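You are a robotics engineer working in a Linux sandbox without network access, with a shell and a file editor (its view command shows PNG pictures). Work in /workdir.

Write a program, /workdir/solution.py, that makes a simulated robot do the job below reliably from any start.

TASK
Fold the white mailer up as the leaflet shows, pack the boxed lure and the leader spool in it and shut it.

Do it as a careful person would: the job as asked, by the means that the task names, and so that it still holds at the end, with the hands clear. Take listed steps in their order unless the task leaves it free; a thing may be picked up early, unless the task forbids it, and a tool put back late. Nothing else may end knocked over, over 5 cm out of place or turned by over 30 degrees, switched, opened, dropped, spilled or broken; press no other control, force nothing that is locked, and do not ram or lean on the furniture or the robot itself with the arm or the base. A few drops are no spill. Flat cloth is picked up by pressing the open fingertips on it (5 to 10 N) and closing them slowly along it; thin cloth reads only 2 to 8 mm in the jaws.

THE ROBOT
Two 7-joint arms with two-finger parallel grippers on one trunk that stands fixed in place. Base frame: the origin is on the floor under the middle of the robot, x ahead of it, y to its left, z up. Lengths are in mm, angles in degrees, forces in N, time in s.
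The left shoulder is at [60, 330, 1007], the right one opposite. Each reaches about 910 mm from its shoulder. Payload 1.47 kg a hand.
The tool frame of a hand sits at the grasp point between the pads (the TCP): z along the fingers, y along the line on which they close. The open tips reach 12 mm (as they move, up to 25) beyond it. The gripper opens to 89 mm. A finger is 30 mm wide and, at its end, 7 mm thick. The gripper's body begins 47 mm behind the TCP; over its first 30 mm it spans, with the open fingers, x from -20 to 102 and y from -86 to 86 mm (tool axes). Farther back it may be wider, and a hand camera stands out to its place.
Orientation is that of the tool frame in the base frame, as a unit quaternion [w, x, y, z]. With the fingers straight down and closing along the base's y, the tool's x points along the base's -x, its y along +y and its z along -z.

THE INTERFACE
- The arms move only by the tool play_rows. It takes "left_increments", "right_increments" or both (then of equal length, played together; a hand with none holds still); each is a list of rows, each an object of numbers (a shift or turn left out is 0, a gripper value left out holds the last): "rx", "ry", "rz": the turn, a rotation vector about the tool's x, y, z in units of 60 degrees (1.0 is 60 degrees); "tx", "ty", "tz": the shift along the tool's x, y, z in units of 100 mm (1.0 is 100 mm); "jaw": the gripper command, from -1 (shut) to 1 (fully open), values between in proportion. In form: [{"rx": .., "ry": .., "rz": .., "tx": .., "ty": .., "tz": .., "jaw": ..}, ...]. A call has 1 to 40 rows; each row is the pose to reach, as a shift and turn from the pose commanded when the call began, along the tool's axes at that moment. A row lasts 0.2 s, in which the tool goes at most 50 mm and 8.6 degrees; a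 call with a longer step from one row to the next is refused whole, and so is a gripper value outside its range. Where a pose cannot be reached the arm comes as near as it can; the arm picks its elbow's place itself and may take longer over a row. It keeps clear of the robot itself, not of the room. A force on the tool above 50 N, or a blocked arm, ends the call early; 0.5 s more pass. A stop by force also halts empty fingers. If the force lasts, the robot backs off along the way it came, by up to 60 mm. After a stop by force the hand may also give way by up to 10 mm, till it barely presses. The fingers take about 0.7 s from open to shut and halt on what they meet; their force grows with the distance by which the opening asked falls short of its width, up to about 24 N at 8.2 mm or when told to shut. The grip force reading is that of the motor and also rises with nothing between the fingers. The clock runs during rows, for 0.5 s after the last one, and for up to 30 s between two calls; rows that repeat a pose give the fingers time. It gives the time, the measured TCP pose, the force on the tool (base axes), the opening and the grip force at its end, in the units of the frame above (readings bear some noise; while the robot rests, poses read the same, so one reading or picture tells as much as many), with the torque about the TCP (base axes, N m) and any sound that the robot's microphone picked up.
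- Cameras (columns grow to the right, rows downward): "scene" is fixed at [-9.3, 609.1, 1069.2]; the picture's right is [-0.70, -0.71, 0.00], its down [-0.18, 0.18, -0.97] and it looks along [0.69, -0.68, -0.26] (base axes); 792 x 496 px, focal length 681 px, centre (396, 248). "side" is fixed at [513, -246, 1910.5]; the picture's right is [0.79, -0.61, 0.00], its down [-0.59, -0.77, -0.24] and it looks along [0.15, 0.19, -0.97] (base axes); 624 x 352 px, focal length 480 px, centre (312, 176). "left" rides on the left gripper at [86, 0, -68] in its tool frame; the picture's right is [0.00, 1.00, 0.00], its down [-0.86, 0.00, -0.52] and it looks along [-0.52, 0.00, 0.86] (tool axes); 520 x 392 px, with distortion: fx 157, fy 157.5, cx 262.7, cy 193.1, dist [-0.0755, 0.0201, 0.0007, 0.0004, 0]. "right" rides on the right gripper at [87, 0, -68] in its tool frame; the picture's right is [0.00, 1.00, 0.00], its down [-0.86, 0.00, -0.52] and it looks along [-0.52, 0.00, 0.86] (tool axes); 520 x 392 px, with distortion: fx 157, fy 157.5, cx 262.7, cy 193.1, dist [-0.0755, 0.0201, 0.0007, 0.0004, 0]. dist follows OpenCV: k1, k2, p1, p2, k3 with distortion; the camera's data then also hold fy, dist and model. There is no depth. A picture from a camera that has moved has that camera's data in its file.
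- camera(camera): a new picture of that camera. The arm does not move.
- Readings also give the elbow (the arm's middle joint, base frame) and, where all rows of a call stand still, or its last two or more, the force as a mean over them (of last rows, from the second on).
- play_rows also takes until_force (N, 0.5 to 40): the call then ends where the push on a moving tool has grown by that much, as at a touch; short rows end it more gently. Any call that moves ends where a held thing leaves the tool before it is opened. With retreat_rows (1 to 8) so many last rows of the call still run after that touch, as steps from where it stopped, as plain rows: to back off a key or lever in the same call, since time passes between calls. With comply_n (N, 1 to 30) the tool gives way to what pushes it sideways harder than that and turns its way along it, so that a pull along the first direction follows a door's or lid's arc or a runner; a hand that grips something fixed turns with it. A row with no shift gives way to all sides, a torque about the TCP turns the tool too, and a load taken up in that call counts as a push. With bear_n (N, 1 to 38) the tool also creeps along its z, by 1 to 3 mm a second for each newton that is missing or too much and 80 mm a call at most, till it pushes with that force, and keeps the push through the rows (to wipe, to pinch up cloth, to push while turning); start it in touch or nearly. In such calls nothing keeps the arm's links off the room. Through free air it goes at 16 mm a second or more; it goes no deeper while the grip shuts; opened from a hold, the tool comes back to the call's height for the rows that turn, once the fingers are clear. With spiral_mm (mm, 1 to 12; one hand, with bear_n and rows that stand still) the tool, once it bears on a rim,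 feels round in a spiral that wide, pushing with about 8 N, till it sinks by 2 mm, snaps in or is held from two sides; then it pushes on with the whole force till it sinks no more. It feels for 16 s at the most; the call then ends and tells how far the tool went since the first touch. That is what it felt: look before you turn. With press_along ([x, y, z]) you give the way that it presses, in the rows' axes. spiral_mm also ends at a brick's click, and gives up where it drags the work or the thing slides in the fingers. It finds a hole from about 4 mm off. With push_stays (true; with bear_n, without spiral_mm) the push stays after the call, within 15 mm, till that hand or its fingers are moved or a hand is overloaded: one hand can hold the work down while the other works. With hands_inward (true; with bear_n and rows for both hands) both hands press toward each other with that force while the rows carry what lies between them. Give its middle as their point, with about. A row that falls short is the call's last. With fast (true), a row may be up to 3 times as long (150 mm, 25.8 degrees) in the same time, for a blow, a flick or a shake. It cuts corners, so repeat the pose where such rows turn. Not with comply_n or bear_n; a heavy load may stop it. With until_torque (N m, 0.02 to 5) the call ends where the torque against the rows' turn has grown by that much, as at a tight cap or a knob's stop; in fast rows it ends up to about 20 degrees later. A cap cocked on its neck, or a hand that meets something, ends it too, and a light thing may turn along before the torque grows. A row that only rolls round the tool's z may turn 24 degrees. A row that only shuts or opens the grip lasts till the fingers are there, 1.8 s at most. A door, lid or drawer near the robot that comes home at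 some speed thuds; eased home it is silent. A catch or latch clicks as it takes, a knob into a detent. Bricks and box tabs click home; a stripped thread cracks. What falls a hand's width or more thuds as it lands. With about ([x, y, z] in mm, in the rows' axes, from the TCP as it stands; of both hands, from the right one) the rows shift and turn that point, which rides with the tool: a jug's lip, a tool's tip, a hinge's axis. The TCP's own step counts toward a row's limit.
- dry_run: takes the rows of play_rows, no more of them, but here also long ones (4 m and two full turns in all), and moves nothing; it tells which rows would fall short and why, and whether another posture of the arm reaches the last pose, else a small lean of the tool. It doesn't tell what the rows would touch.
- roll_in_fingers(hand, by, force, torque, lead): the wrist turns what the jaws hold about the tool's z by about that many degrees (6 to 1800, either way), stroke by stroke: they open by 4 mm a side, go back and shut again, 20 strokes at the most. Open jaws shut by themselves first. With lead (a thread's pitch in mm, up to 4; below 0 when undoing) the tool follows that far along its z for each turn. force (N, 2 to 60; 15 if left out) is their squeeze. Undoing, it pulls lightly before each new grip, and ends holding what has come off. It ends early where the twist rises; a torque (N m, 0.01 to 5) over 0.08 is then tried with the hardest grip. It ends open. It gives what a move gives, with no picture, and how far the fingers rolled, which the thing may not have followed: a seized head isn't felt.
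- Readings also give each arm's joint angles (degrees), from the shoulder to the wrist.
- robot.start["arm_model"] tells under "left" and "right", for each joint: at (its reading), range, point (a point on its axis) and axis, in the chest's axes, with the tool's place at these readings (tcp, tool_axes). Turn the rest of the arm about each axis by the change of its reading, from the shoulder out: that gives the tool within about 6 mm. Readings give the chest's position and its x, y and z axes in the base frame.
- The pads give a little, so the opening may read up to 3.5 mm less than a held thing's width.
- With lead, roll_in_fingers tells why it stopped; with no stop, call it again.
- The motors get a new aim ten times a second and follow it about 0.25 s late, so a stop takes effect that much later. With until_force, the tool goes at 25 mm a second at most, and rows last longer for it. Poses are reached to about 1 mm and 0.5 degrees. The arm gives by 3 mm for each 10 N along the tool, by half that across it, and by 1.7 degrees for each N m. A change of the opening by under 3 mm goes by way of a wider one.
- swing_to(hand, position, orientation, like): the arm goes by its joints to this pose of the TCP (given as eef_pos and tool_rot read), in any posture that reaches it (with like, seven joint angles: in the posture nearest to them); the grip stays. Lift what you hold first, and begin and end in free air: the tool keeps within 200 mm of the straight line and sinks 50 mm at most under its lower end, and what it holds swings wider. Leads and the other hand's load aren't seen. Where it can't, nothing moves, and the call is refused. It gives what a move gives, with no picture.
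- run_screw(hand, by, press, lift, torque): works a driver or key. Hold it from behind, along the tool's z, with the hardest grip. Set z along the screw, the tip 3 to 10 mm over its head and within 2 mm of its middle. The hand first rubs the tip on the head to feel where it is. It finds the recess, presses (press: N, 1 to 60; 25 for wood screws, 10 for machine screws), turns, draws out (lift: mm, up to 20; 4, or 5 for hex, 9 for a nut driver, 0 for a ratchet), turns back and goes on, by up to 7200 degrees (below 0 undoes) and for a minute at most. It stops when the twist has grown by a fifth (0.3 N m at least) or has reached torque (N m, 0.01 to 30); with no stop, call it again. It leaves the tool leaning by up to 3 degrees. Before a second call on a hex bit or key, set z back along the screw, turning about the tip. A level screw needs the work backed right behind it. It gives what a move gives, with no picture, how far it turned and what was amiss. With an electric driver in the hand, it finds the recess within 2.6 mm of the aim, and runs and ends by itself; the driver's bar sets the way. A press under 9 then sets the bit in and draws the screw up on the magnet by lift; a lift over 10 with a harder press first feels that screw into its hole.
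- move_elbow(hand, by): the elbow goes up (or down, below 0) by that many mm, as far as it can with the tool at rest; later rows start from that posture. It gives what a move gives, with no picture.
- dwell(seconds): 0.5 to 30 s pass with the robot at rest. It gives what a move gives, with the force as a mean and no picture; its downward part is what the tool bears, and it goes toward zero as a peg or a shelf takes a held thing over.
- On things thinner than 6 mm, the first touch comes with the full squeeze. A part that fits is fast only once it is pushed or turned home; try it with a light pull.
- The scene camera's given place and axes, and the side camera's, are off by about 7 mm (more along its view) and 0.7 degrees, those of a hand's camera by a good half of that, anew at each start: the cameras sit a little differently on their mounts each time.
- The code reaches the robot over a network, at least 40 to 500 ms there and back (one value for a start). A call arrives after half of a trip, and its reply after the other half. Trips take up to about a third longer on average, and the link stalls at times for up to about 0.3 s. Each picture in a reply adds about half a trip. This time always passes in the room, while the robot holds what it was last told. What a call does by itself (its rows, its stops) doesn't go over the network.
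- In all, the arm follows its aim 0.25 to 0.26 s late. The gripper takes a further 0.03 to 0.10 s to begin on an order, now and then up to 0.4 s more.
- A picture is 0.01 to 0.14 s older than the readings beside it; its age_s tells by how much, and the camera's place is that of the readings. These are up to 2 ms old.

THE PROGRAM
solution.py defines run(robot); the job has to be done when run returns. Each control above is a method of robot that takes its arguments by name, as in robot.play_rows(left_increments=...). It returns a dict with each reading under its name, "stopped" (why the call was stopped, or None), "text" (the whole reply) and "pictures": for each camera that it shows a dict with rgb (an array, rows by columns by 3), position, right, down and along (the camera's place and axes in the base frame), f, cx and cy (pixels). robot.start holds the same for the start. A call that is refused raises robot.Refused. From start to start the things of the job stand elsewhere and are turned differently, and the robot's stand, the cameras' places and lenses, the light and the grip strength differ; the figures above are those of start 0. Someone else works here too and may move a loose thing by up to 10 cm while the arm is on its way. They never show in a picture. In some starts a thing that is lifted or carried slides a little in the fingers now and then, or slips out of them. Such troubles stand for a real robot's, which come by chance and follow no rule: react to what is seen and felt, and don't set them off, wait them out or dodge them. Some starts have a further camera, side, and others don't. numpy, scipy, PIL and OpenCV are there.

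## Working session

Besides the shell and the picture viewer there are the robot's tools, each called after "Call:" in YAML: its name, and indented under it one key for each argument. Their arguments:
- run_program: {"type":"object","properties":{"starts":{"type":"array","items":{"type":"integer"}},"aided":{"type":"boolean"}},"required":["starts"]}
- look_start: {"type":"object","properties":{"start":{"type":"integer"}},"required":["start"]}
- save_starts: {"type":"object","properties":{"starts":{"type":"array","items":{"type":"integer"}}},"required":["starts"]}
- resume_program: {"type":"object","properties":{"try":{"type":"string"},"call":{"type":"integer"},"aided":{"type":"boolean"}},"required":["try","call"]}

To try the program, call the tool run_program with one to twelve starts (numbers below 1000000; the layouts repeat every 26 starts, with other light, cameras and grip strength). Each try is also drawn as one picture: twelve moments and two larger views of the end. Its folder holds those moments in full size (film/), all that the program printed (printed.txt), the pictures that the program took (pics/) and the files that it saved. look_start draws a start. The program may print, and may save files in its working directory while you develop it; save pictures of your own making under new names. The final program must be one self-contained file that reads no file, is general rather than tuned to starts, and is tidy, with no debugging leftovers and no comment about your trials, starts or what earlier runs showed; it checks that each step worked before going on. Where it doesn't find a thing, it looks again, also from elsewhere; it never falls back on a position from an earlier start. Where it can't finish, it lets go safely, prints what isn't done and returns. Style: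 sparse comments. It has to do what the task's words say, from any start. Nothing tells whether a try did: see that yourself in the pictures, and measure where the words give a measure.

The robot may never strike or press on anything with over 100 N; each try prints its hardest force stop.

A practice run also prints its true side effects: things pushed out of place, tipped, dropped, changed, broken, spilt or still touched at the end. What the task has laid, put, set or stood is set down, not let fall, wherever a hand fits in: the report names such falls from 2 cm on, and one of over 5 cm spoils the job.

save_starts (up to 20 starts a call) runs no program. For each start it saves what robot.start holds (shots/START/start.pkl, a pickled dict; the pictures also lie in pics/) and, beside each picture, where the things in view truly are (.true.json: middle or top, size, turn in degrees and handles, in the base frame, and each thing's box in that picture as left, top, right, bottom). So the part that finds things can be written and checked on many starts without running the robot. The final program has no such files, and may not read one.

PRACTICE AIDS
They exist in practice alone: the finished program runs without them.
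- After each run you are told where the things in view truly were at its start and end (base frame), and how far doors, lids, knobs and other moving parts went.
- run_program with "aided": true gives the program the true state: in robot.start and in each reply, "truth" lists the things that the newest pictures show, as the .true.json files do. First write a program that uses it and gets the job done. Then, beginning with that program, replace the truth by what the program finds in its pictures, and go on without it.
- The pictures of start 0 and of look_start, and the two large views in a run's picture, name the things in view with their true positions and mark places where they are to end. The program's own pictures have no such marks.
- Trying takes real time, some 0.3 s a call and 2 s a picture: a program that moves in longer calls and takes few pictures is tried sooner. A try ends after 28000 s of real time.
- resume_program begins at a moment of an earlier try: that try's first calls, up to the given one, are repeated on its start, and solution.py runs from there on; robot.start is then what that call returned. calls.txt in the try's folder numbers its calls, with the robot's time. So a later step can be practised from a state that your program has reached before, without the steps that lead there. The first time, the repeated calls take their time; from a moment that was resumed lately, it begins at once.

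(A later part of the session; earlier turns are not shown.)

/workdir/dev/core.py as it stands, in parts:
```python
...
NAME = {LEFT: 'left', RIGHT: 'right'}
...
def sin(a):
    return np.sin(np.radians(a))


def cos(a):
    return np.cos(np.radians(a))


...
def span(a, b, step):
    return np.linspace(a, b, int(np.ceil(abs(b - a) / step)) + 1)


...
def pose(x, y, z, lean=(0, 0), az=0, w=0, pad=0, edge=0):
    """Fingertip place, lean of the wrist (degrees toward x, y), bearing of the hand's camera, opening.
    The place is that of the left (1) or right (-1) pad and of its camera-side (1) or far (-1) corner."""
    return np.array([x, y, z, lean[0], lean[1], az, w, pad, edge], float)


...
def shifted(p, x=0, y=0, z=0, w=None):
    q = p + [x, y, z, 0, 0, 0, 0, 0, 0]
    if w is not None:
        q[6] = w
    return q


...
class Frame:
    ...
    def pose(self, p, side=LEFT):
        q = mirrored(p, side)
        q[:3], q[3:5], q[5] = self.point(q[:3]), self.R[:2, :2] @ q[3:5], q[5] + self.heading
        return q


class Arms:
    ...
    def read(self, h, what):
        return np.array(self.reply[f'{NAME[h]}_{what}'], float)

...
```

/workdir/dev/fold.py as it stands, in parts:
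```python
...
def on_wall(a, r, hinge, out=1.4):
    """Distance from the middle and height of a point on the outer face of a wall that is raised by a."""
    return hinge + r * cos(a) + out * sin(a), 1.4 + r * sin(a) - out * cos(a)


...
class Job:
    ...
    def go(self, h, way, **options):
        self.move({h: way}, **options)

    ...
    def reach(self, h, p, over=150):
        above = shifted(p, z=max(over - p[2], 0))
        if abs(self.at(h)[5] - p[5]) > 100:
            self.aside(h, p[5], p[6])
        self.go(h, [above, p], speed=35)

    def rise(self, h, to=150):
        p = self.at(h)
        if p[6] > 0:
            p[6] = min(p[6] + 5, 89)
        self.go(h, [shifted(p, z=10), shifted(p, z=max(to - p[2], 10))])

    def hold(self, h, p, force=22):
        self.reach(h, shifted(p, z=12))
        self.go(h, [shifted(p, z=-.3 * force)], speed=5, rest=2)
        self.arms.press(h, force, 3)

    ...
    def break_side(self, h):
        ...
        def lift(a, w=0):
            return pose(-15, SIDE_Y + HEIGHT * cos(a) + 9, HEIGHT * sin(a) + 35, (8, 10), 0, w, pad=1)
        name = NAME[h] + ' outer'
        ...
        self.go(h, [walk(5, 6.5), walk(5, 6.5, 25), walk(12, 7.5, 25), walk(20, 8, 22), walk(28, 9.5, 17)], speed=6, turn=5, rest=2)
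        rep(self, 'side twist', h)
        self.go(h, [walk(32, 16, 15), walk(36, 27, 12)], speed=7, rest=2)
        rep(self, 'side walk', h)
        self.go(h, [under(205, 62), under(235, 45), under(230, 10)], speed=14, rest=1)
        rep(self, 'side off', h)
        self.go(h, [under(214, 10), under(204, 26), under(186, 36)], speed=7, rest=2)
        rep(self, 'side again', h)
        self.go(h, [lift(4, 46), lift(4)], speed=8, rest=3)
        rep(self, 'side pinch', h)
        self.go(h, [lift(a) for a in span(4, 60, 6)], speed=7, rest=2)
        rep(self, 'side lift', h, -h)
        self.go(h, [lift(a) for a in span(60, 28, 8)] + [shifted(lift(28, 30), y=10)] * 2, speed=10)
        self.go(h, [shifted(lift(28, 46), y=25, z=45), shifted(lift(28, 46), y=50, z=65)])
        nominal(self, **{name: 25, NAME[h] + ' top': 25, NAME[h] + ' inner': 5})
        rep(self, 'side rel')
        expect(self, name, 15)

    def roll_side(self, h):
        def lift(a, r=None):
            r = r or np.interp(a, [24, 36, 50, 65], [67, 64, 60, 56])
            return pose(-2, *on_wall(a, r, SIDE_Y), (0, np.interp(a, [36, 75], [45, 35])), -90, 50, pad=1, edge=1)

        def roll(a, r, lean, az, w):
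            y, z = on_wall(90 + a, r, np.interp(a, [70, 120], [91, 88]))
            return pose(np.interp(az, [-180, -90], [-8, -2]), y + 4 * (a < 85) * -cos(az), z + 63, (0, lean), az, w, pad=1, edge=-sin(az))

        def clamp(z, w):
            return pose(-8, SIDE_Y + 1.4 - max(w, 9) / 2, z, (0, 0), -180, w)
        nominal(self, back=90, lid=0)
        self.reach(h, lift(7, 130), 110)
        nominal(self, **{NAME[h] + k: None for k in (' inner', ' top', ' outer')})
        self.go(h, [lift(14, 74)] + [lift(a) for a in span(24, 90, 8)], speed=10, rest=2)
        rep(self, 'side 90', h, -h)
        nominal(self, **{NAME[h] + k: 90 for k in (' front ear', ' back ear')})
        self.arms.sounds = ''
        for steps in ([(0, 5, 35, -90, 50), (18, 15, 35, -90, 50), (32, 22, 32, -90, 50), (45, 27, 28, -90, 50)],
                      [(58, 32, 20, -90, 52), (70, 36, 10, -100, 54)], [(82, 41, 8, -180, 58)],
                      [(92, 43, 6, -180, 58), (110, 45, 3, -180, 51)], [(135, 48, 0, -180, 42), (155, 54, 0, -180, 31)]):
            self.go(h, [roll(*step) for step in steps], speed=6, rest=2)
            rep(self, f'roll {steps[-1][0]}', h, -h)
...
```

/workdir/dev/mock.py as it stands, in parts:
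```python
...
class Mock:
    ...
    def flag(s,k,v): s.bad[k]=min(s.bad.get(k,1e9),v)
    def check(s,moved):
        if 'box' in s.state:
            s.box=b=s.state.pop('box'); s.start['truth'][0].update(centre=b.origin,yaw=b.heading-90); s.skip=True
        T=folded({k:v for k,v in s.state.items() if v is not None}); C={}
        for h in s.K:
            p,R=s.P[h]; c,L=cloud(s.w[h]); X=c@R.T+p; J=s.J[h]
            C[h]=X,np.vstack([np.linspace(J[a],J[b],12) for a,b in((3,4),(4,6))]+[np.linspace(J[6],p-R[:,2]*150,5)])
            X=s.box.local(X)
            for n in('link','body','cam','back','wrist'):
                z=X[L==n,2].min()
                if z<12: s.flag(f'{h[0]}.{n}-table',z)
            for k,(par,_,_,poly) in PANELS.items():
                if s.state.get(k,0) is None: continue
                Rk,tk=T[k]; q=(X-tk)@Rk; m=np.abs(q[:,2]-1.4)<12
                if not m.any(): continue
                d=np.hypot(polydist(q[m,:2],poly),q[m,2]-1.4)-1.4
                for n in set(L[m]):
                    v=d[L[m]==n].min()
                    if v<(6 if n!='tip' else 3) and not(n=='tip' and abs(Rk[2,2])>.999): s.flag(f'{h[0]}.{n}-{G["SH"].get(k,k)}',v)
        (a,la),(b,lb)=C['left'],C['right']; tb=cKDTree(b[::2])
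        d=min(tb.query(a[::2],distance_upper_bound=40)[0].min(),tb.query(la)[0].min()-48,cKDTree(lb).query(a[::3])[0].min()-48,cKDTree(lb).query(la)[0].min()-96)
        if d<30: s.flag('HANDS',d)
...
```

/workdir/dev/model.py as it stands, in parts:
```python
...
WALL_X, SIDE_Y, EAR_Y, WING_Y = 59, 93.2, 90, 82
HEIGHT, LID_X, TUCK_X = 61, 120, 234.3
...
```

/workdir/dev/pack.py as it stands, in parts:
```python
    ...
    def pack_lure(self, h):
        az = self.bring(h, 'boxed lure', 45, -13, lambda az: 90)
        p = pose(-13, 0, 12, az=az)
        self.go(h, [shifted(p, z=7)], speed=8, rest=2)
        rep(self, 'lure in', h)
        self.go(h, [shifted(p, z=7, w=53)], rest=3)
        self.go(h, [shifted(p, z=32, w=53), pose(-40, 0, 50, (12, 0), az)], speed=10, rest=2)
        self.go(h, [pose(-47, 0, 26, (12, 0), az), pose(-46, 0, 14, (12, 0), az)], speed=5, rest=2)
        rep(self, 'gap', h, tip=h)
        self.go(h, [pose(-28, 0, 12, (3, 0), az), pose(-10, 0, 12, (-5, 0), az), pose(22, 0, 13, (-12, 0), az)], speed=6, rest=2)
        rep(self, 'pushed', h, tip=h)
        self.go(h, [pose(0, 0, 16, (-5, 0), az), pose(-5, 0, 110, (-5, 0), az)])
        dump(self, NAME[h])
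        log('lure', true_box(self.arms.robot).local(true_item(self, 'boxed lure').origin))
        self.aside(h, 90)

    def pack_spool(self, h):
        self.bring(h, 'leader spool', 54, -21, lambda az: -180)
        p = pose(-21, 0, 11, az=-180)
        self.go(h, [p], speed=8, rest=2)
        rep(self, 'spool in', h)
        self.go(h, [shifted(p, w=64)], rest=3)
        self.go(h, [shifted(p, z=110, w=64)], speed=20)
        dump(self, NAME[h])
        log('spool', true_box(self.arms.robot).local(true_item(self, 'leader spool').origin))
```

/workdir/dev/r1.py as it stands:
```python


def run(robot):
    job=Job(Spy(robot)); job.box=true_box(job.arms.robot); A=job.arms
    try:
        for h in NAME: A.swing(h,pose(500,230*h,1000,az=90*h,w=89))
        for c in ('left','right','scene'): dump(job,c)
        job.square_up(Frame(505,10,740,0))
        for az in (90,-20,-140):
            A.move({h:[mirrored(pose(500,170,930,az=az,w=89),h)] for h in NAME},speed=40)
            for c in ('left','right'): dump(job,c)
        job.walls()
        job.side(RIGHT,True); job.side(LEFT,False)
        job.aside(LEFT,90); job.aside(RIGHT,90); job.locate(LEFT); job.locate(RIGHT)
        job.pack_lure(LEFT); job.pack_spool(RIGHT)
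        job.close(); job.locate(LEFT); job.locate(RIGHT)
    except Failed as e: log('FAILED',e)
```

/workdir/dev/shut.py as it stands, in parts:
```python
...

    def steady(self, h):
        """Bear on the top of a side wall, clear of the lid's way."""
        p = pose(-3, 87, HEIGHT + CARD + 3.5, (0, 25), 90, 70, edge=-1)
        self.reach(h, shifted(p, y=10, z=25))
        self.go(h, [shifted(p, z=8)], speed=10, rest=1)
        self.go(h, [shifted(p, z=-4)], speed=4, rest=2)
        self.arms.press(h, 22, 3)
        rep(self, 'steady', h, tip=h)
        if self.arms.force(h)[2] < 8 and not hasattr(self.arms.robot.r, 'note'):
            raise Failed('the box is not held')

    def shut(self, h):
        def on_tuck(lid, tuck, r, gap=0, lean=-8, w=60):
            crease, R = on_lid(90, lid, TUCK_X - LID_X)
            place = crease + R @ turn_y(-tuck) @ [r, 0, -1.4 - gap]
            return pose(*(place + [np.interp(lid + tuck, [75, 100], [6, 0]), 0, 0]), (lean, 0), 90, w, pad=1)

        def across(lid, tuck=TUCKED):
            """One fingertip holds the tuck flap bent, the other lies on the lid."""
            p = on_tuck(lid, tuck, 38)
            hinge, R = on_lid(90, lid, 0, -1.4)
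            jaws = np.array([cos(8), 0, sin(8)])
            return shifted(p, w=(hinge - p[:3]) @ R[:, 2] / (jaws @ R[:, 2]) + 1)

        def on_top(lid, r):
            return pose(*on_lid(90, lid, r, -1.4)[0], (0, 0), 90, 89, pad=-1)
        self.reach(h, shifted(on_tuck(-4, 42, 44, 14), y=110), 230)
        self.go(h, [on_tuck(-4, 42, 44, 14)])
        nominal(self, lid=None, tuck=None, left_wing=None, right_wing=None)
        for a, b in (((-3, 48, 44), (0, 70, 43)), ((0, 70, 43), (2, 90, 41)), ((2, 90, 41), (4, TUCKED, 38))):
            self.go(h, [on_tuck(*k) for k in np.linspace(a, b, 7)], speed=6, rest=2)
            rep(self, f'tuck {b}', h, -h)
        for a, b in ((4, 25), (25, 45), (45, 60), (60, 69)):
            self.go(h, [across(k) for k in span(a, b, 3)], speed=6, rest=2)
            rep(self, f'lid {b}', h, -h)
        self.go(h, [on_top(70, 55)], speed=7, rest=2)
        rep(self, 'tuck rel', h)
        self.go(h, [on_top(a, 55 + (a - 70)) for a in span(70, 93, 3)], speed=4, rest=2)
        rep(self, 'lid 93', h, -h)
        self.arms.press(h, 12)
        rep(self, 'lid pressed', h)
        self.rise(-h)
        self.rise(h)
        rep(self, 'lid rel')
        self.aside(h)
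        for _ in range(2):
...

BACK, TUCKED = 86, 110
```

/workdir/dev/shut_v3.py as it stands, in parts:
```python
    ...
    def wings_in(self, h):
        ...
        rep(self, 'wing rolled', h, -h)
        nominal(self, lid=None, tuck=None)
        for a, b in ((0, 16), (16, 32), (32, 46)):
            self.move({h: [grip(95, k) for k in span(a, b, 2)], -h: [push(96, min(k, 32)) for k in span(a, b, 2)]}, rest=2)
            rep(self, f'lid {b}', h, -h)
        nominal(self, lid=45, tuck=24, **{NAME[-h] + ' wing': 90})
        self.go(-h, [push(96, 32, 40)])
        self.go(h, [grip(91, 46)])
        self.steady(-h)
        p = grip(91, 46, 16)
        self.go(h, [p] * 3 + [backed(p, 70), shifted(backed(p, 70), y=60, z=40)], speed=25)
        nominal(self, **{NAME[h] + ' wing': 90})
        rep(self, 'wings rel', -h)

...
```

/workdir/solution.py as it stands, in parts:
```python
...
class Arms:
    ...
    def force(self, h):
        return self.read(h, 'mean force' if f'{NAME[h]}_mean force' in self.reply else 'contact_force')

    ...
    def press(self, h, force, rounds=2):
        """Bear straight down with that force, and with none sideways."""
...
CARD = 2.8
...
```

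```bash
cd /workdir; for s in 110 116 128 111; do W=150 ./lg 11 $s | grep -v err; done; for s in 105 113 119 126; do W=150 ./lg 200 $s | grep  "==\|side rel: .\|side 90\|STOP"; done; for s in 105 113 119 126; do W=130 ./lg 200 $s | grep  "==\|T bent\|T rel\|tuck\|lid \|heard\|^lure\|^spool\|pushed\|spool in" | tail -19; done
```

```text
== runs/055_start110
[129] side push: lF[0.1 6.7 2.7] w48 lo=0
[130] side twist: lF[0.9 4.2 1.1] w47 lt=17 lo=11 li=15 M[587, 9, 741, 1, 0]
[131] side walk: lF[0.2 1.7 1.4] w46 lt=53 lo=7 li=11
[132] side off: lF[ 0.4  0.5 -0.5] w46 lt=24 lo=0 li=1
[133] side again: lF[0.2 0.8 0.5] w46 lt=43 lo=5 li=8
[134] side pinch: lF[-0.4 -2.8  0.2] w4 lt=58 lo=10 li=11 M[586, 12, 741, 2, 0]
[135] side lift: lF[-0.3  0.3 -2.8] w4 rF[1.  0.5 8.5] w3 lfe=86 lt=23 lo=56 li=-1 lbe=84 M[587, 15, 744, 2, 2]
[137] side rel: lfe=81 lt=29 lo=25 li=2 lbe=75
  [139] STOP stopped in row 19 (left hand): the force on the tool passed its limit at 50 N (the readings are from after the
FAILED stopped in row 19 (left hand): the force on the tool passed its limit at 50 N (the readings are from after the stop); the commanded pose is now
== runs/055_start116
[85] side push: rF[ 0.1 -7.3  3. ] w47 M[588, 13, 741, 0, 0]
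[86] side twist: rF[ 0.6 -4.   1.4] w46 ro=10 ri=14 rt=18 M[588, 16, 742, 0, 0]
[87] side walk: rF[-0.  -1.7  1.1] w46 ro=7 ri=11 rt=52
[88] side off: rF[-0.1  0.1  0.1] w46 ro=0 ri=1 rt=24 M[587, 13, 741, 0, 0]
[89] side again: rF[-0.2 -1.1  0.1] w46 ro=6 ri=8 rt=43
[90] side pinch: rF[-1.2  2.5 -0.3] w3 ro=10 ri=12 rt=58 M[587, 11, 741, 0, 0]
[91] side lift: rF[-0.4 -1.3 -1.6] w3 lF[ 0.6 -1.   6.4] w3 lo=2 B=84 rfe=87 ro=55 rbe=83 ri=-1 rt=24 M[588, 9, 745, 0, 2]
[93] side rel: lo=1 rfe=82 ro=23 rbe=74 ri=2 rt=28 M[586, 11, 741, -1, 0]
  [95] STOP stopped in row 19 (right hand): the force on the tool passed its limit at 50 N (the readings are from after th
FAILED stopped in row 19 (right hand): the force on the tool passed its limit at 50 N (the readings are from after the stop); the commanded pose is no
== runs/055_start128
[85] side push: rF[ 0.1 -5.9  3.4] w47
[86] side twist: rF[ 0.3 -4.   1.1] w47 ri=14 rt=16 ro=11 M[590, 13, 741, 0, 0]
[87] side walk: rF[-1.8 -5.5  7.8] w48 ri=17 rt=49 ro=-0
[88] side off: rF[ 0.2 -0.5  0.3] w47 ri=3 rt=21
[89] side again: rF[ 0.1 -1.3  0.3] w47 ri=11 rt=40 ro=5
[90] side pinch: rF[-0.7  2.7  0.1] w3 ri=15 rt=56 ro=9 M[589, 10, 741, -1, 0]
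[91] side lift: rF[-1.7  0.5 -4.5] w3 lF[ 0.9 -1.2  8.3] w3 ri=2 rt=20 rfe=87 ro=56 rbe=83 B=84 lo=2 M[590, 8, 745, 0, 2]
[93] side rel: ri=5 rt=28 rfe=82 ro=25 rbe=76 M[590, 10, 742, 0, 0]
  [95] STOP stopped in row 19 (right hand): the force on the tool passed its limit at 50 N (the readings are from after th
FAILED stopped in row 19 (right hand): the force on the tool passed its limit at 50 N (the readings are from after the stop); the commanded pose is no
== runs/055_start111
[128] side push: lF[0.2 7.5 2.4] w47
[129] side twist: lF[1.  4.3 1.2] w47 lo=9 li=15 lt=19 M[585, 10, 742, 0, 0]
[130] side walk: lF[0.  1.6 1.4] w46 lo=8 li=11 lt=51
[131] side off: lF[-1.1 -0.3 -0.9] w46 lo=0 li=1 lt=24 M[585, 12, 742, 0, 0]
[132] side again: lF[0.1 0.9 0.3] w46 lo=5 li=8 lt=44
[133] side pinch: lF[-0.7 -3.3  0.2] w3 lo=10 li=13 lt=56 M[584, 14, 741, 0, 0]
[134] side lift: lF[ 0.  -0.1 -3.9] w3 rF[0.1 0.7 8.9] w3 ri=99 lfe=87 lo=57 li=-0 lt=22 lbe=84 M[585, 17, 745, 0, 2]
[136] side rel: lfe=81 lo=32 li=2 lt=28 lbe=77 M[585, 16, 743, 0, 1]
  [138] STOP stopped in row 19 (left hand): the force on the tool passed its limit at 50 N (the readings are from after the
FAILED stopped in row 19 (left hand): the force on the tool passed its limit at 50 N (the readings are from after the stop); the commanded pose is now
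== runs/055_start105
[92] side rel: rfe=82 ro=25 rt=28 ri=3 rbe=74 M[589, 10, 742, -1, 0]
[95] side 90: rF[-1.1 -1.9  9.6] w50 lF[0. 0. 8.] w3 rfe=90 ro=90 rbe=90 M[588, 12, 741, 0, 0]
[135] side rel: li=3 lt=27 lo=31 lfe=81 lbe=76 M[590, 11, 743, -1, 1]
  [138] STOP stopped in row 8 (left hand): the held thing left the tool; the commanded pose is now the measured one
[139] side 90: lF[-3.3  4.4 15.8] w54 rF[ 0.4 -2.3  7.7] w3 lt=43 lo=79 lfe=89 lbe=88 M[591, 5, 741, -2, 0]
  [140] STOP stopped in row 5 (left hand): the held thing left the tool; the commanded pose is now the measured one
== runs/055_start113
[93] side rel: rfe=81 ro=25 rt=28 ri=2 rbe=76 M[590, 10, 742, 0, 0]
  [96] STOP stopped in row 3 (right hand): the held thing left the tool; the commanded pose is now the measured one
[97] side 90: rF[-2.6 -3.1 16.8] w50 lF[-0.6  4.1  7.6] w3 rfe=89 ro=82 rt=53 rbe=88 B=81 M[591, 15, 741, 0, 0]
[137] side rel: lfe=81 lo=32 lt=28 lbe=77 li=1 M[592, 16, 743, 1, 1]
  [140] STOP stopped in row 6 (left hand): the held thing left the tool; the commanded pose is now the measured one
[141] side 90: lF[-2.2  3.3 15.2] w52 rF[-0.3 -3.   6. ] w3 lfe=88 lo=77 lt=59 lbe=88 M[592, 11, 741, 0, 0]
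  [142] STOP stopped in row 5 (left hand): the held thing left the tool; the commanded pose is now the measured one
  [166] STOP stopped in row 4 (left hand): the force on the tool changed by as much as was asked; the commanded pose now li
== runs/055_start119
[92] side rel: rfe=81 ro=31 rbe=76 ri=4 rt=26 M[591, 10, 742, 0, 0]
  [95] STOP stopped in row 4 (right hand): the held thing left the tool; the commanded pose is now the measured one
[96] side 90: rF[-2.9 -2.4  9.1] w51 lF[0.2 1.2 8.8] w3 lo=1 B=82 rfe=90 ro=90 rbe=90
[136] side rel: li=4 lt=28 lfe=81 lo=31 lbe=75 B=84 M[591, 13, 742, 1, 0]
  [139] STOP stopped in row 4 (left hand): the held thing left the tool; the commanded pose is now the measured one
[140] side 90: lF[-3.3  2.5  9.6] w51 rF[-1.  -1.   6.7] w3 lfe=89 lo=85 lbe=89 M[593, 10, 741, 0, 0]
  [181] STOP stopped in row 4 (right hand): the force on the tool changed by as much as was asked; the commanded pose now l
== runs/055_start126
[87] side rel: ri=4 rt=27 rbe=75 ro=30 rfe=80 M[587, 11, 741, 0, 0]
  [90] STOP stopped in row 4 (right hand): the held thing left the tool; the commanded pose is now the measured one
[91] side 90: rF[-0.9 -1.6  8.1] w51 lF[0.9 1.8 4.5] w3 rbe=89 ro=89 rfe=90 B=81 lo=1
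[131] side rel: lbe=76 lfe=81 lt=31 li=2 lo=32 M[586, 11, 741, 0, 0]
  [134] STOP stopped in row 3 (left hand): the held thing left the tool; the commanded pose is now the measured one
[135] side 90: lF[-3.2  1.7 10.6] w51 rF[-0.2 -1.7  8.1] w3 lbe=90 lfe=90 lo=90 M[586, 9, 741, -1, 0]
  [136] STOP stopped in row 4 (left hand): the held thing left the tool; the commanded pose is now the measured one
  [160] STOP stopped in row 4 (left hand): the force on the tool changed by as much as was asked; the commanded pose now li
  [103] heard: click, click
  [148] heard: click, click
[170] pushed: lF[0.1 0.1 0.3] w0 tip[-1.5 -1.2 11.8] M[610, 12, 741, 0, 0]
lure [27. -2.  0.]
[189] spool in: rF[-2.3 -0.9  6. ] w54
spool [-20.   1.   0.]
[223] T bent: lF[-1.4 -0.3  2.6] w3 rF[1.1 0.8 8.2] w3 B=84 L=-3 T=101
[224] T rel:
[246] tuck (0, 70, 43): rF[-0.2  0.9  1.9] w60 lF[-3.8  1.7 19.5] w73 L=5 T=71
[247] tuck (2, 90, 41): rF[-0.3  0.7  2.3] w60 lF[-3.3  1.6 19.1] w73 L=8 T=87
[248] tuck (4, 110, 38): rF[-0.7  0.8  3.6] w60 lF[-3.4  2.1 18.9] w73 T=106
[249] lid 25: rF[-0.6 -1.1  4.5] w41 lF[-3.5  1.8 19. ] w73 B=91 L=21 T=108
[250] lid 45: rF[-1.1  0.7  4.8] w50 lF[-3.1  2.2 18.4] w73 L=40
[251] lid 60: rF[-1.9  0.4  4.2] w64 lF[-3.2  2.4 18.4] w73 L=56
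[252] lid 69: rF[-1.5 -0.2  4.8] w80 lF[-3.2  2.  18.4] w73 L=62 T=112
[253] tuck rel: rF[ 4.  -0.4  3.1] w89 T=104 M[538, 9, 741, -1, 0]
[254] lid 93: rF[0.3 0.5 1.5] w89 lF[-3.7  2.2 16.7] w73 L=91 T=89
[256] lid pressed: rF[ 1.5 -0.   5.6] w90
[258] lid rel:
  [104] heard: click, click
  [150] heard: click, click
[184] pushed: lF[-0.3  0.2  0.3] w0 tip[-8.1 -2.1 11.4] M[617, 14, 741, 1, 0]
lure [19.  -2.3  0. ]
[199] spool in: rF[-3.3 -1.2  9.7] w54
spool [-19.    1.3   0. ]
[233] T bent: lF[-0.7  1.6  4. ] w3 rF[ 0.1 -0.3  8.9] w3 L=-2 T=100
[234] T rel:
[256] tuck (0, 70, 43): rF[-0.1  0.1  1.4] w60 lF[-2.2  2.3 17.7] w72 L=5 T=70
[257] tuck (2, 90, 41): rF[-0.2 -0.   2.7] w60 lF[-2.1  2.4 17.5] w72 L=8 T=87
[258] tuck (4, 110, 38): rF[-0.3  0.2  3.8] w60 lF[-2.1  2.7 17.5] w72 T=105
[259] lid 25: rF[-0.2 -1.1  4.6] w40 lF[-2.1  2.5 17.3] w72 B=90 L=23 T=108
[260] lid 45: rF[0.1 0.4 3.3] w48 lF[-2.4  2.7 16.7] w72 L=41 T=112
[261] lid 60: rF[0.9 0.4 3.2] w62 lF[-2.1  2.6 16.8] w72 L=53 T=115
[262] lid 69: rF[-1.4  0.4  6.2] w80 lF[-1.9  2.6 16.8] w72 L=58 T=114
[263] tuck rel: rF[ 2.4 -0.1  2.3] w89 L=64 T=66 M[540, 9, 741, -1, 0]
[264] lid 93: rF[ 5.4 -0.8  8.3] w89 lF[-2.5  2.9 15.7] w72 L=85 T=53
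[266] lid pressed: rF[ 2.9 -0.4 10.8] w89 T=49
[268] lid rel: L=52 T=53 M[533, 8, 741, -1, 0]
  [104] heard: click, click
  [148] heard: click, click
[170] pushed: lF[ 0.3  0.  -0.4] w0 tip[ 3.   0.5 12.7] M[608, 11, 741, 0, 0]
lure [31.  4.  0.]
[197] spool in: rF[-0.  -0.2 -0.2] w54
spool [-21.   0.   0.]
[231] T bent: lF[-1.2 -0.1  3.7] w3 rF[0.4 0.5 8.7] w3 L=-3 T=101
[232] T rel:
[254] tuck (0, 70, 43): rF[0.1 0.4 1.5] w60 lF[-3.1  0.4 17.4] w72 L=5 T=70
[255] tuck (2, 90, 41): rF[0.5 0.6 1.9] w60 lF[-2.7  0.6 17.7] w72 L=8 T=88
[256] tuck (4, 110, 38): rF[-0.6 -0.3  3.8] w60 lF[-3.1  0.7 17.7] w72 T=105
[257] lid 25: rF[ 0.  -0.2  3.2] w42 lF[-3.1  0.5 17.7] w72 B=91 L=22 T=108
[258] lid 45: rF[0.2 1.1 2.9] w50 lF[-3.1  0.9 17.5] w72 L=42
[259] lid 60: rF[-2.3  0.2  5.4] w63 lF[-3.   0.5 17.9] w72 L=57
[260] lid 69: rF[-1.1 -0.2  4.5] w80 lF[-2.7  0.8 17.3] w72 L=63 T=111
[261] tuck rel: rF[ 2.5 -1.   2.4] w89 L=67 T=104
[262] lid 93: rF[ 1.8 -0.2  3. ] w89 lF[-3.1  1.1 17.3] w72 L=91 T=88 M[540, 10, 741, -1, 0]
[264] lid pressed: rF[ 2.4 -2.5  7.4] w90 lt=81
[266] lid rel:
  [99] heard: click, click
  [143] heard: click, click
[178] pushed: lF[0.3 0.  0. ] w0 tip[-4.1  1.1 11.9] M[612, 12, 741, -1, 0]
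lure [24.   2.4  0. ]
[193] spool in: rF[-1.5 -0.4  6.8] w53
spool [-21.    0.6   0. ]
[226] T bent: lF[-1.2 -0.1  3.5] w2 rF[-0.   0.7  8.9] w3 L=-3 T=102
[227] T rel:
[249] tuck (0, 70, 43): rF[ 0.1 -0.5  1.4] w60 lF[-3.5  1.2 18.3] w74 L=5 T=70
[250] tuck (2, 90, 41): rF[-0.1  0.9  2.3] w60 lF[-3.1  0.6 18.7] w74 L=8 T=87
[251] tuck (4, 110, 38): rF[-1.   0.9  3.6] w60 lF[-3.2  0.8 18.8] w74 T=105
[252] lid 25: rF[-0.4 -0.2  4.4] w41 lF[-3.1  0.9 18.3] w74 B=91 L=22 T=108
[253] lid 45: rF[-1.9 -2.3  5.8] w50 lF[-2.9  1.6 18.3] w74 L=40
[254] lid 60: rF[-2.4 -0.3  5.3] w64 lF[-2.9  1.3 17.7] w74 L=56 T=109
[255] lid 69: rF[-2.   0.3  3.9] w81 lF[-2.7  1.3 18. ] w74 L=65
[256] tuck rel: rF[ 3.3 -0.5  1.9] w89 T=104 M[541, 11, 741, -1, 0]
[257] lid 93: rF[ 2.2 -0.2  3.4] w89 lF[-3.4  1.9 16.7] w74 L=91 T=88
[259] lid pressed: rF[ 1.7 -1.2  7.5] w90
[261] lid rel:
```

```bash
cd /workdir/dev; cp fold.py fold_v11.py; python3 - <<'E'
s=open('fold.py').read()
s=s.replace('''            return pose(-15, SIDE_Y + HEIGHT * cos(a) + 9, HEIGHT * sin(a) + 35, (8, 10), 0, w, pad=1)''','''            lean = np.interp(a, [45, 74], [10, -3])
            return pose(-15, SIDE_Y + HEIGHT * cos(a) + 3 + .6 * lean, HEIGHT * sin(a) + 35, (8, lean), 0, w, pad=1)''')
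s=s.replace("[lift(4, 46), lift(4)]","[lift(4, 22), lift(4)]")
s=s.replace("[lift(a) for a in span(4, 60, 6)]","[lift(a) for a in span(4, 74, 6)]")
s=s.replace("[lift(a) for a in span(60, 28, 8)] + [shifted(lift(28, 30), y=10)] * 2","[lift(a) for a in span(74, 36, 8)] + [shifted(lift(36, 30), y=10)] * 2")
s=s.replace("[shifted(lift(28, 46), y=25, z=45), shifted(lift(28, 46), y=50, z=65)]","[shifted(lift(36, 46), y=28, z=45), shifted(lift(36, 46), y=60, z=60)]")
s=s.replace("{name: 25, NAME[h] + ' top': 25","{name: 32, NAME[h] + ' top': 28")
s=s.replace('''        def lift(a, r=None):
            r = r or np.interp(a, [24, 36, 50, 65], [67, 64, 60, 56])
            return pose(-2, *on_wall(a, r, SIDE_Y), (0, np.interp(a, [36, 75], [45, 35])), -90, 50, pad=1, edge=1)''','''        def lift(a):
            return pose(-2, *on_wall(a, 55, SIDE_Y), (0, np.interp(a, [42, 75], [45, 35])), -90, 50, pad=1, edge=1)''')
s=s.replace("self.reach(h, lift(7, 130), 110)","self.reach(h, shifted(lift(26), y=75, z=8), 110)")
s=s.replace("[lift(14, 74)] + [lift(a) for a in span(24, 90, 8)]","[shifted(lift(26), y=40)] + [lift(a) for a in span(26, 90, 8)]")
open('fold.py','w').write(s)

s=open('pack.py').read()
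s=s.replace('''        self.go(h, [pose(-47, 0, 26''','''        self.steady(-h)
        self.go(h, [pose(-47, 0, 26''')
s=s.replace("pose(22, 0, 13, (-12, 0), az)]","pose(4, 0, 13, (-10, 0), az)]").replace("[pose(0, 0, 16, (-5, 0), az), pose(-5, 0, 110, (-5, 0), az)])","[pose(-5, 0, 16, (-8, 0), az), pose(-10, 0, 110, (-8, 0), az)])\n        self.rise(-h)")
s=s.replace("54, -21, lambda","54, -22, lambda").replace("pose(-21, 0, 11","pose(-22, 0, 11")
open('pack.py','w').write(s)

s=open('shut.py').read()
s=s.replace('''        def across(lid, tuck=TUCKED):
            """One fingertip holds the tuck flap bent, the other lies on the lid."""
            p = on_tuck(lid, tuck, 38)''','''        def across(lid):
            """One fingertip holds the tuck flap bent, the other lies on the lid."""
            p = on_tuck(lid, np.interp(lid, [66, 78], [TUCKED, 104]), np.interp(lid, [35, 60, 78], [38, 31, 20]))''')
s=s.replace("(jaws @ R[:, 2]) + 1)","(jaws @ R[:, 2]))")
s=s.replace("(45, 60), (60, 69))","(45, 60), (60, 69), (69, 78))")
s=s.replace("        self.go(h, [on_top(70, 55)], speed=7, rest=2)","        self.go(h, [shifted(across(78), x=-3, z=4, w=across(78)[6] + 3), on_top(76, 60)], speed=7, rest=2)")
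s=s.replace("[on_top(a, 55 + (a - 70)) for a in span(70, 93, 3)]","[on_top(a, a - 16) for a in span(76, 93, 3)]")
s=s.replace("BACK, TUCKED = 86, 110","BACK, TUCKED = 86, 112")
open('shut.py','w').write(s)
s=open('mock.py').read()
s=s.replace("            for n in('link','body','cam','back','wrist'):","            if X[L=='tip',2].min()<-1.5: s.flag(f'{h[0]}.tip-table',X[L=='tip',2].min())\n            for n in('link','body','cam','back','wrist'):")
open('mock.py','w').write(s)
E
sed -i 's/^NOISE=1/NOISE=0/' dbg.py; ./mk fold.py pack.py shut.py r1.py; python3 mock.py "(505,10,740,0)" "lid 69" "lid 78" "tuck rel" | cut -c1-170 | grep -v "^W\|clamp";  sed -i 's/^NOISE=0/NOISE=1/' dbg.py; ./mk fold.py pack.py shut.py r1.py
```

```text
hold: r.tip-table=-23
F up: r.tip-table=-23 l.sing=9 l.tip-table=-50 l.cam-table=-23 l.link-table=-16 l.body-table=-2
F flip: l.sing=5 r.tip-table=-23 HANDS=29
F rel: l.sing=5 r.tip-table=-23 HANDS=29
B push: r.tip-table=-23
B twist: r.tip-table=-23
B up: r.tip-table=-23
B rel: r.tip-table=-23
hold: r.tip-table=-28 r.link-table=11
B flip: r.tip-table=-28 r.link-table=11 l.stretch=50
B flip: r.tip-table=-28 r.link-table=11
B flip: r.tip-table=-28 r.link-table=11
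B rel: r.tip-table=-28 r.link-table=11
pinch F: r.tip-table=-28 r.link-table=11
right back ear: r.link-rw=1 r.body-rw=5
ear rel: r.body-rw=5 r.link-rw=1
side push: r.tip-table=-2
side twist: r.body-rw=5
side walk: r.body-rw=4
side lift: r.body-T=-0
side rel: r.body-T=-0
side 90: r.tip-rfe=2 r.tip-rbe=3
roll 82: r.j7=12
free: r.tip-rbe=0 r.link-rbe=-1
seat: r.tip-ro=2 r.tip-ri=1
pinch F: r.link-F=5
side push: l.tip-table=-2
side 90: l.tip-lfe=2 l.tip-lbe=3
roll 82: l.j7=10
roll 110: l.j7=11
free: l.tip-lbe=-0 l.link-lbe=-1
seat: l.tip-lo=2 l.tip-li=1
steady: l.link-F=3 l.link-L=1 r.link-rw=-1 r.tip-ro=-1 r.tip-rfe=-1 r.tip-rbe=-1 r.tip-ri=-1
gap: r.tip-rfe=-1 r.tip-rbe=-1 r.link-rw=-1 r.tip-ro=-1 r.tip-ri=-1 l.tip-F=2 l.link-F=3
pushed: l.link-F=2 r.tip-rfe=-1 r.tip-rbe=-1 r.link-rw=-1 r.tip-ro=-1 r.tip-ri=-1
picked: r.tip-rfe=-1 r.tip-rbe=-1 r.link-rw=-1 r.tip-ro=-1 r.tip-ri=-1
pinch F: l.link-F=5
pinch F: l.body-lo=6 l.body-lt=6 r.link-rw=5
steady: l.tip-lo=-1 l.tip-lbe=-1 l.tip-li=-1
tuck (0, 70, 43): l.tip-lbe=-1 l.tip-lo=-1 l.tip-li=-1 r.link-rw=4
tuck (2, 90, 41): l.tip-lbe=-1 l.tip-lo=-1 l.tip-li=-1
tuck (4, 112, 38): l.tip-lbe=-1 l.tip-lo=-1 l.tip-li=-1
lid 25: l.tip-lbe=-1 l.tip-lo=-1 l.tip-li=-1
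lid 45: l.tip-lbe=-1 l.tip-lo=-1 l.tip-li=-1
lid 60: l.tip-lbe=-1 l.tip-lo=-1 l.tip-li=-1
lid 69: l.tip-lbe=-1 l.tip-lo=-1 l.tip-li=-1
lid 78: l.tip-lbe=-1 l.tip-lo=-1 l.tip-li=-1
tuck rel: l.tip-lbe=-1 l.tip-lo=-1 l.tip-li=-1
lid 93: l.tip-lbe=-1 l.tip-lo=-1 l.tip-li=-1
lid pressed: l.tip-lbe=-1 l.tip-lo=-1 l.tip-li=-1
lid rel: l.tip-lbe=-1 l.tip-lo=-1 l.tip-li=-1
rows 2189
```

```bash
cd /workdir/dev; python3 - <<'E'
s=open('shut.py').read()
s=s.replace("def steady(self, h):","def steady(self, h, x=-3, w=70, force=22):").replace("p = pose(-3, 87, HEIGHT + CARD + 3.5, (0, 25), 90, 70, edge=-1)","p = pose(x, 87, HEIGHT + CARD + 3.5, (0, 25), 90, w, edge=-1)").replace("self.arms.press(h, 22, 3)","self.arms.press(h, force, 3)").replace("self.arms.force(h)[2] < 8 and","self.arms.force(h)[2] < force / 3 and")
open('shut.py','w').write(s)
s=open('pack.py').read()
s=s.replace("self.steady(-h)","self.steady(-h, -20, 30, 12)")
open('pack.py','w').write(s)
E
./mk fold.py pack.py shut.py r1.py; python3 -c "import ast;ast.parse(open('/workdir/solution.py').read())"
```

```text
(no output)
```

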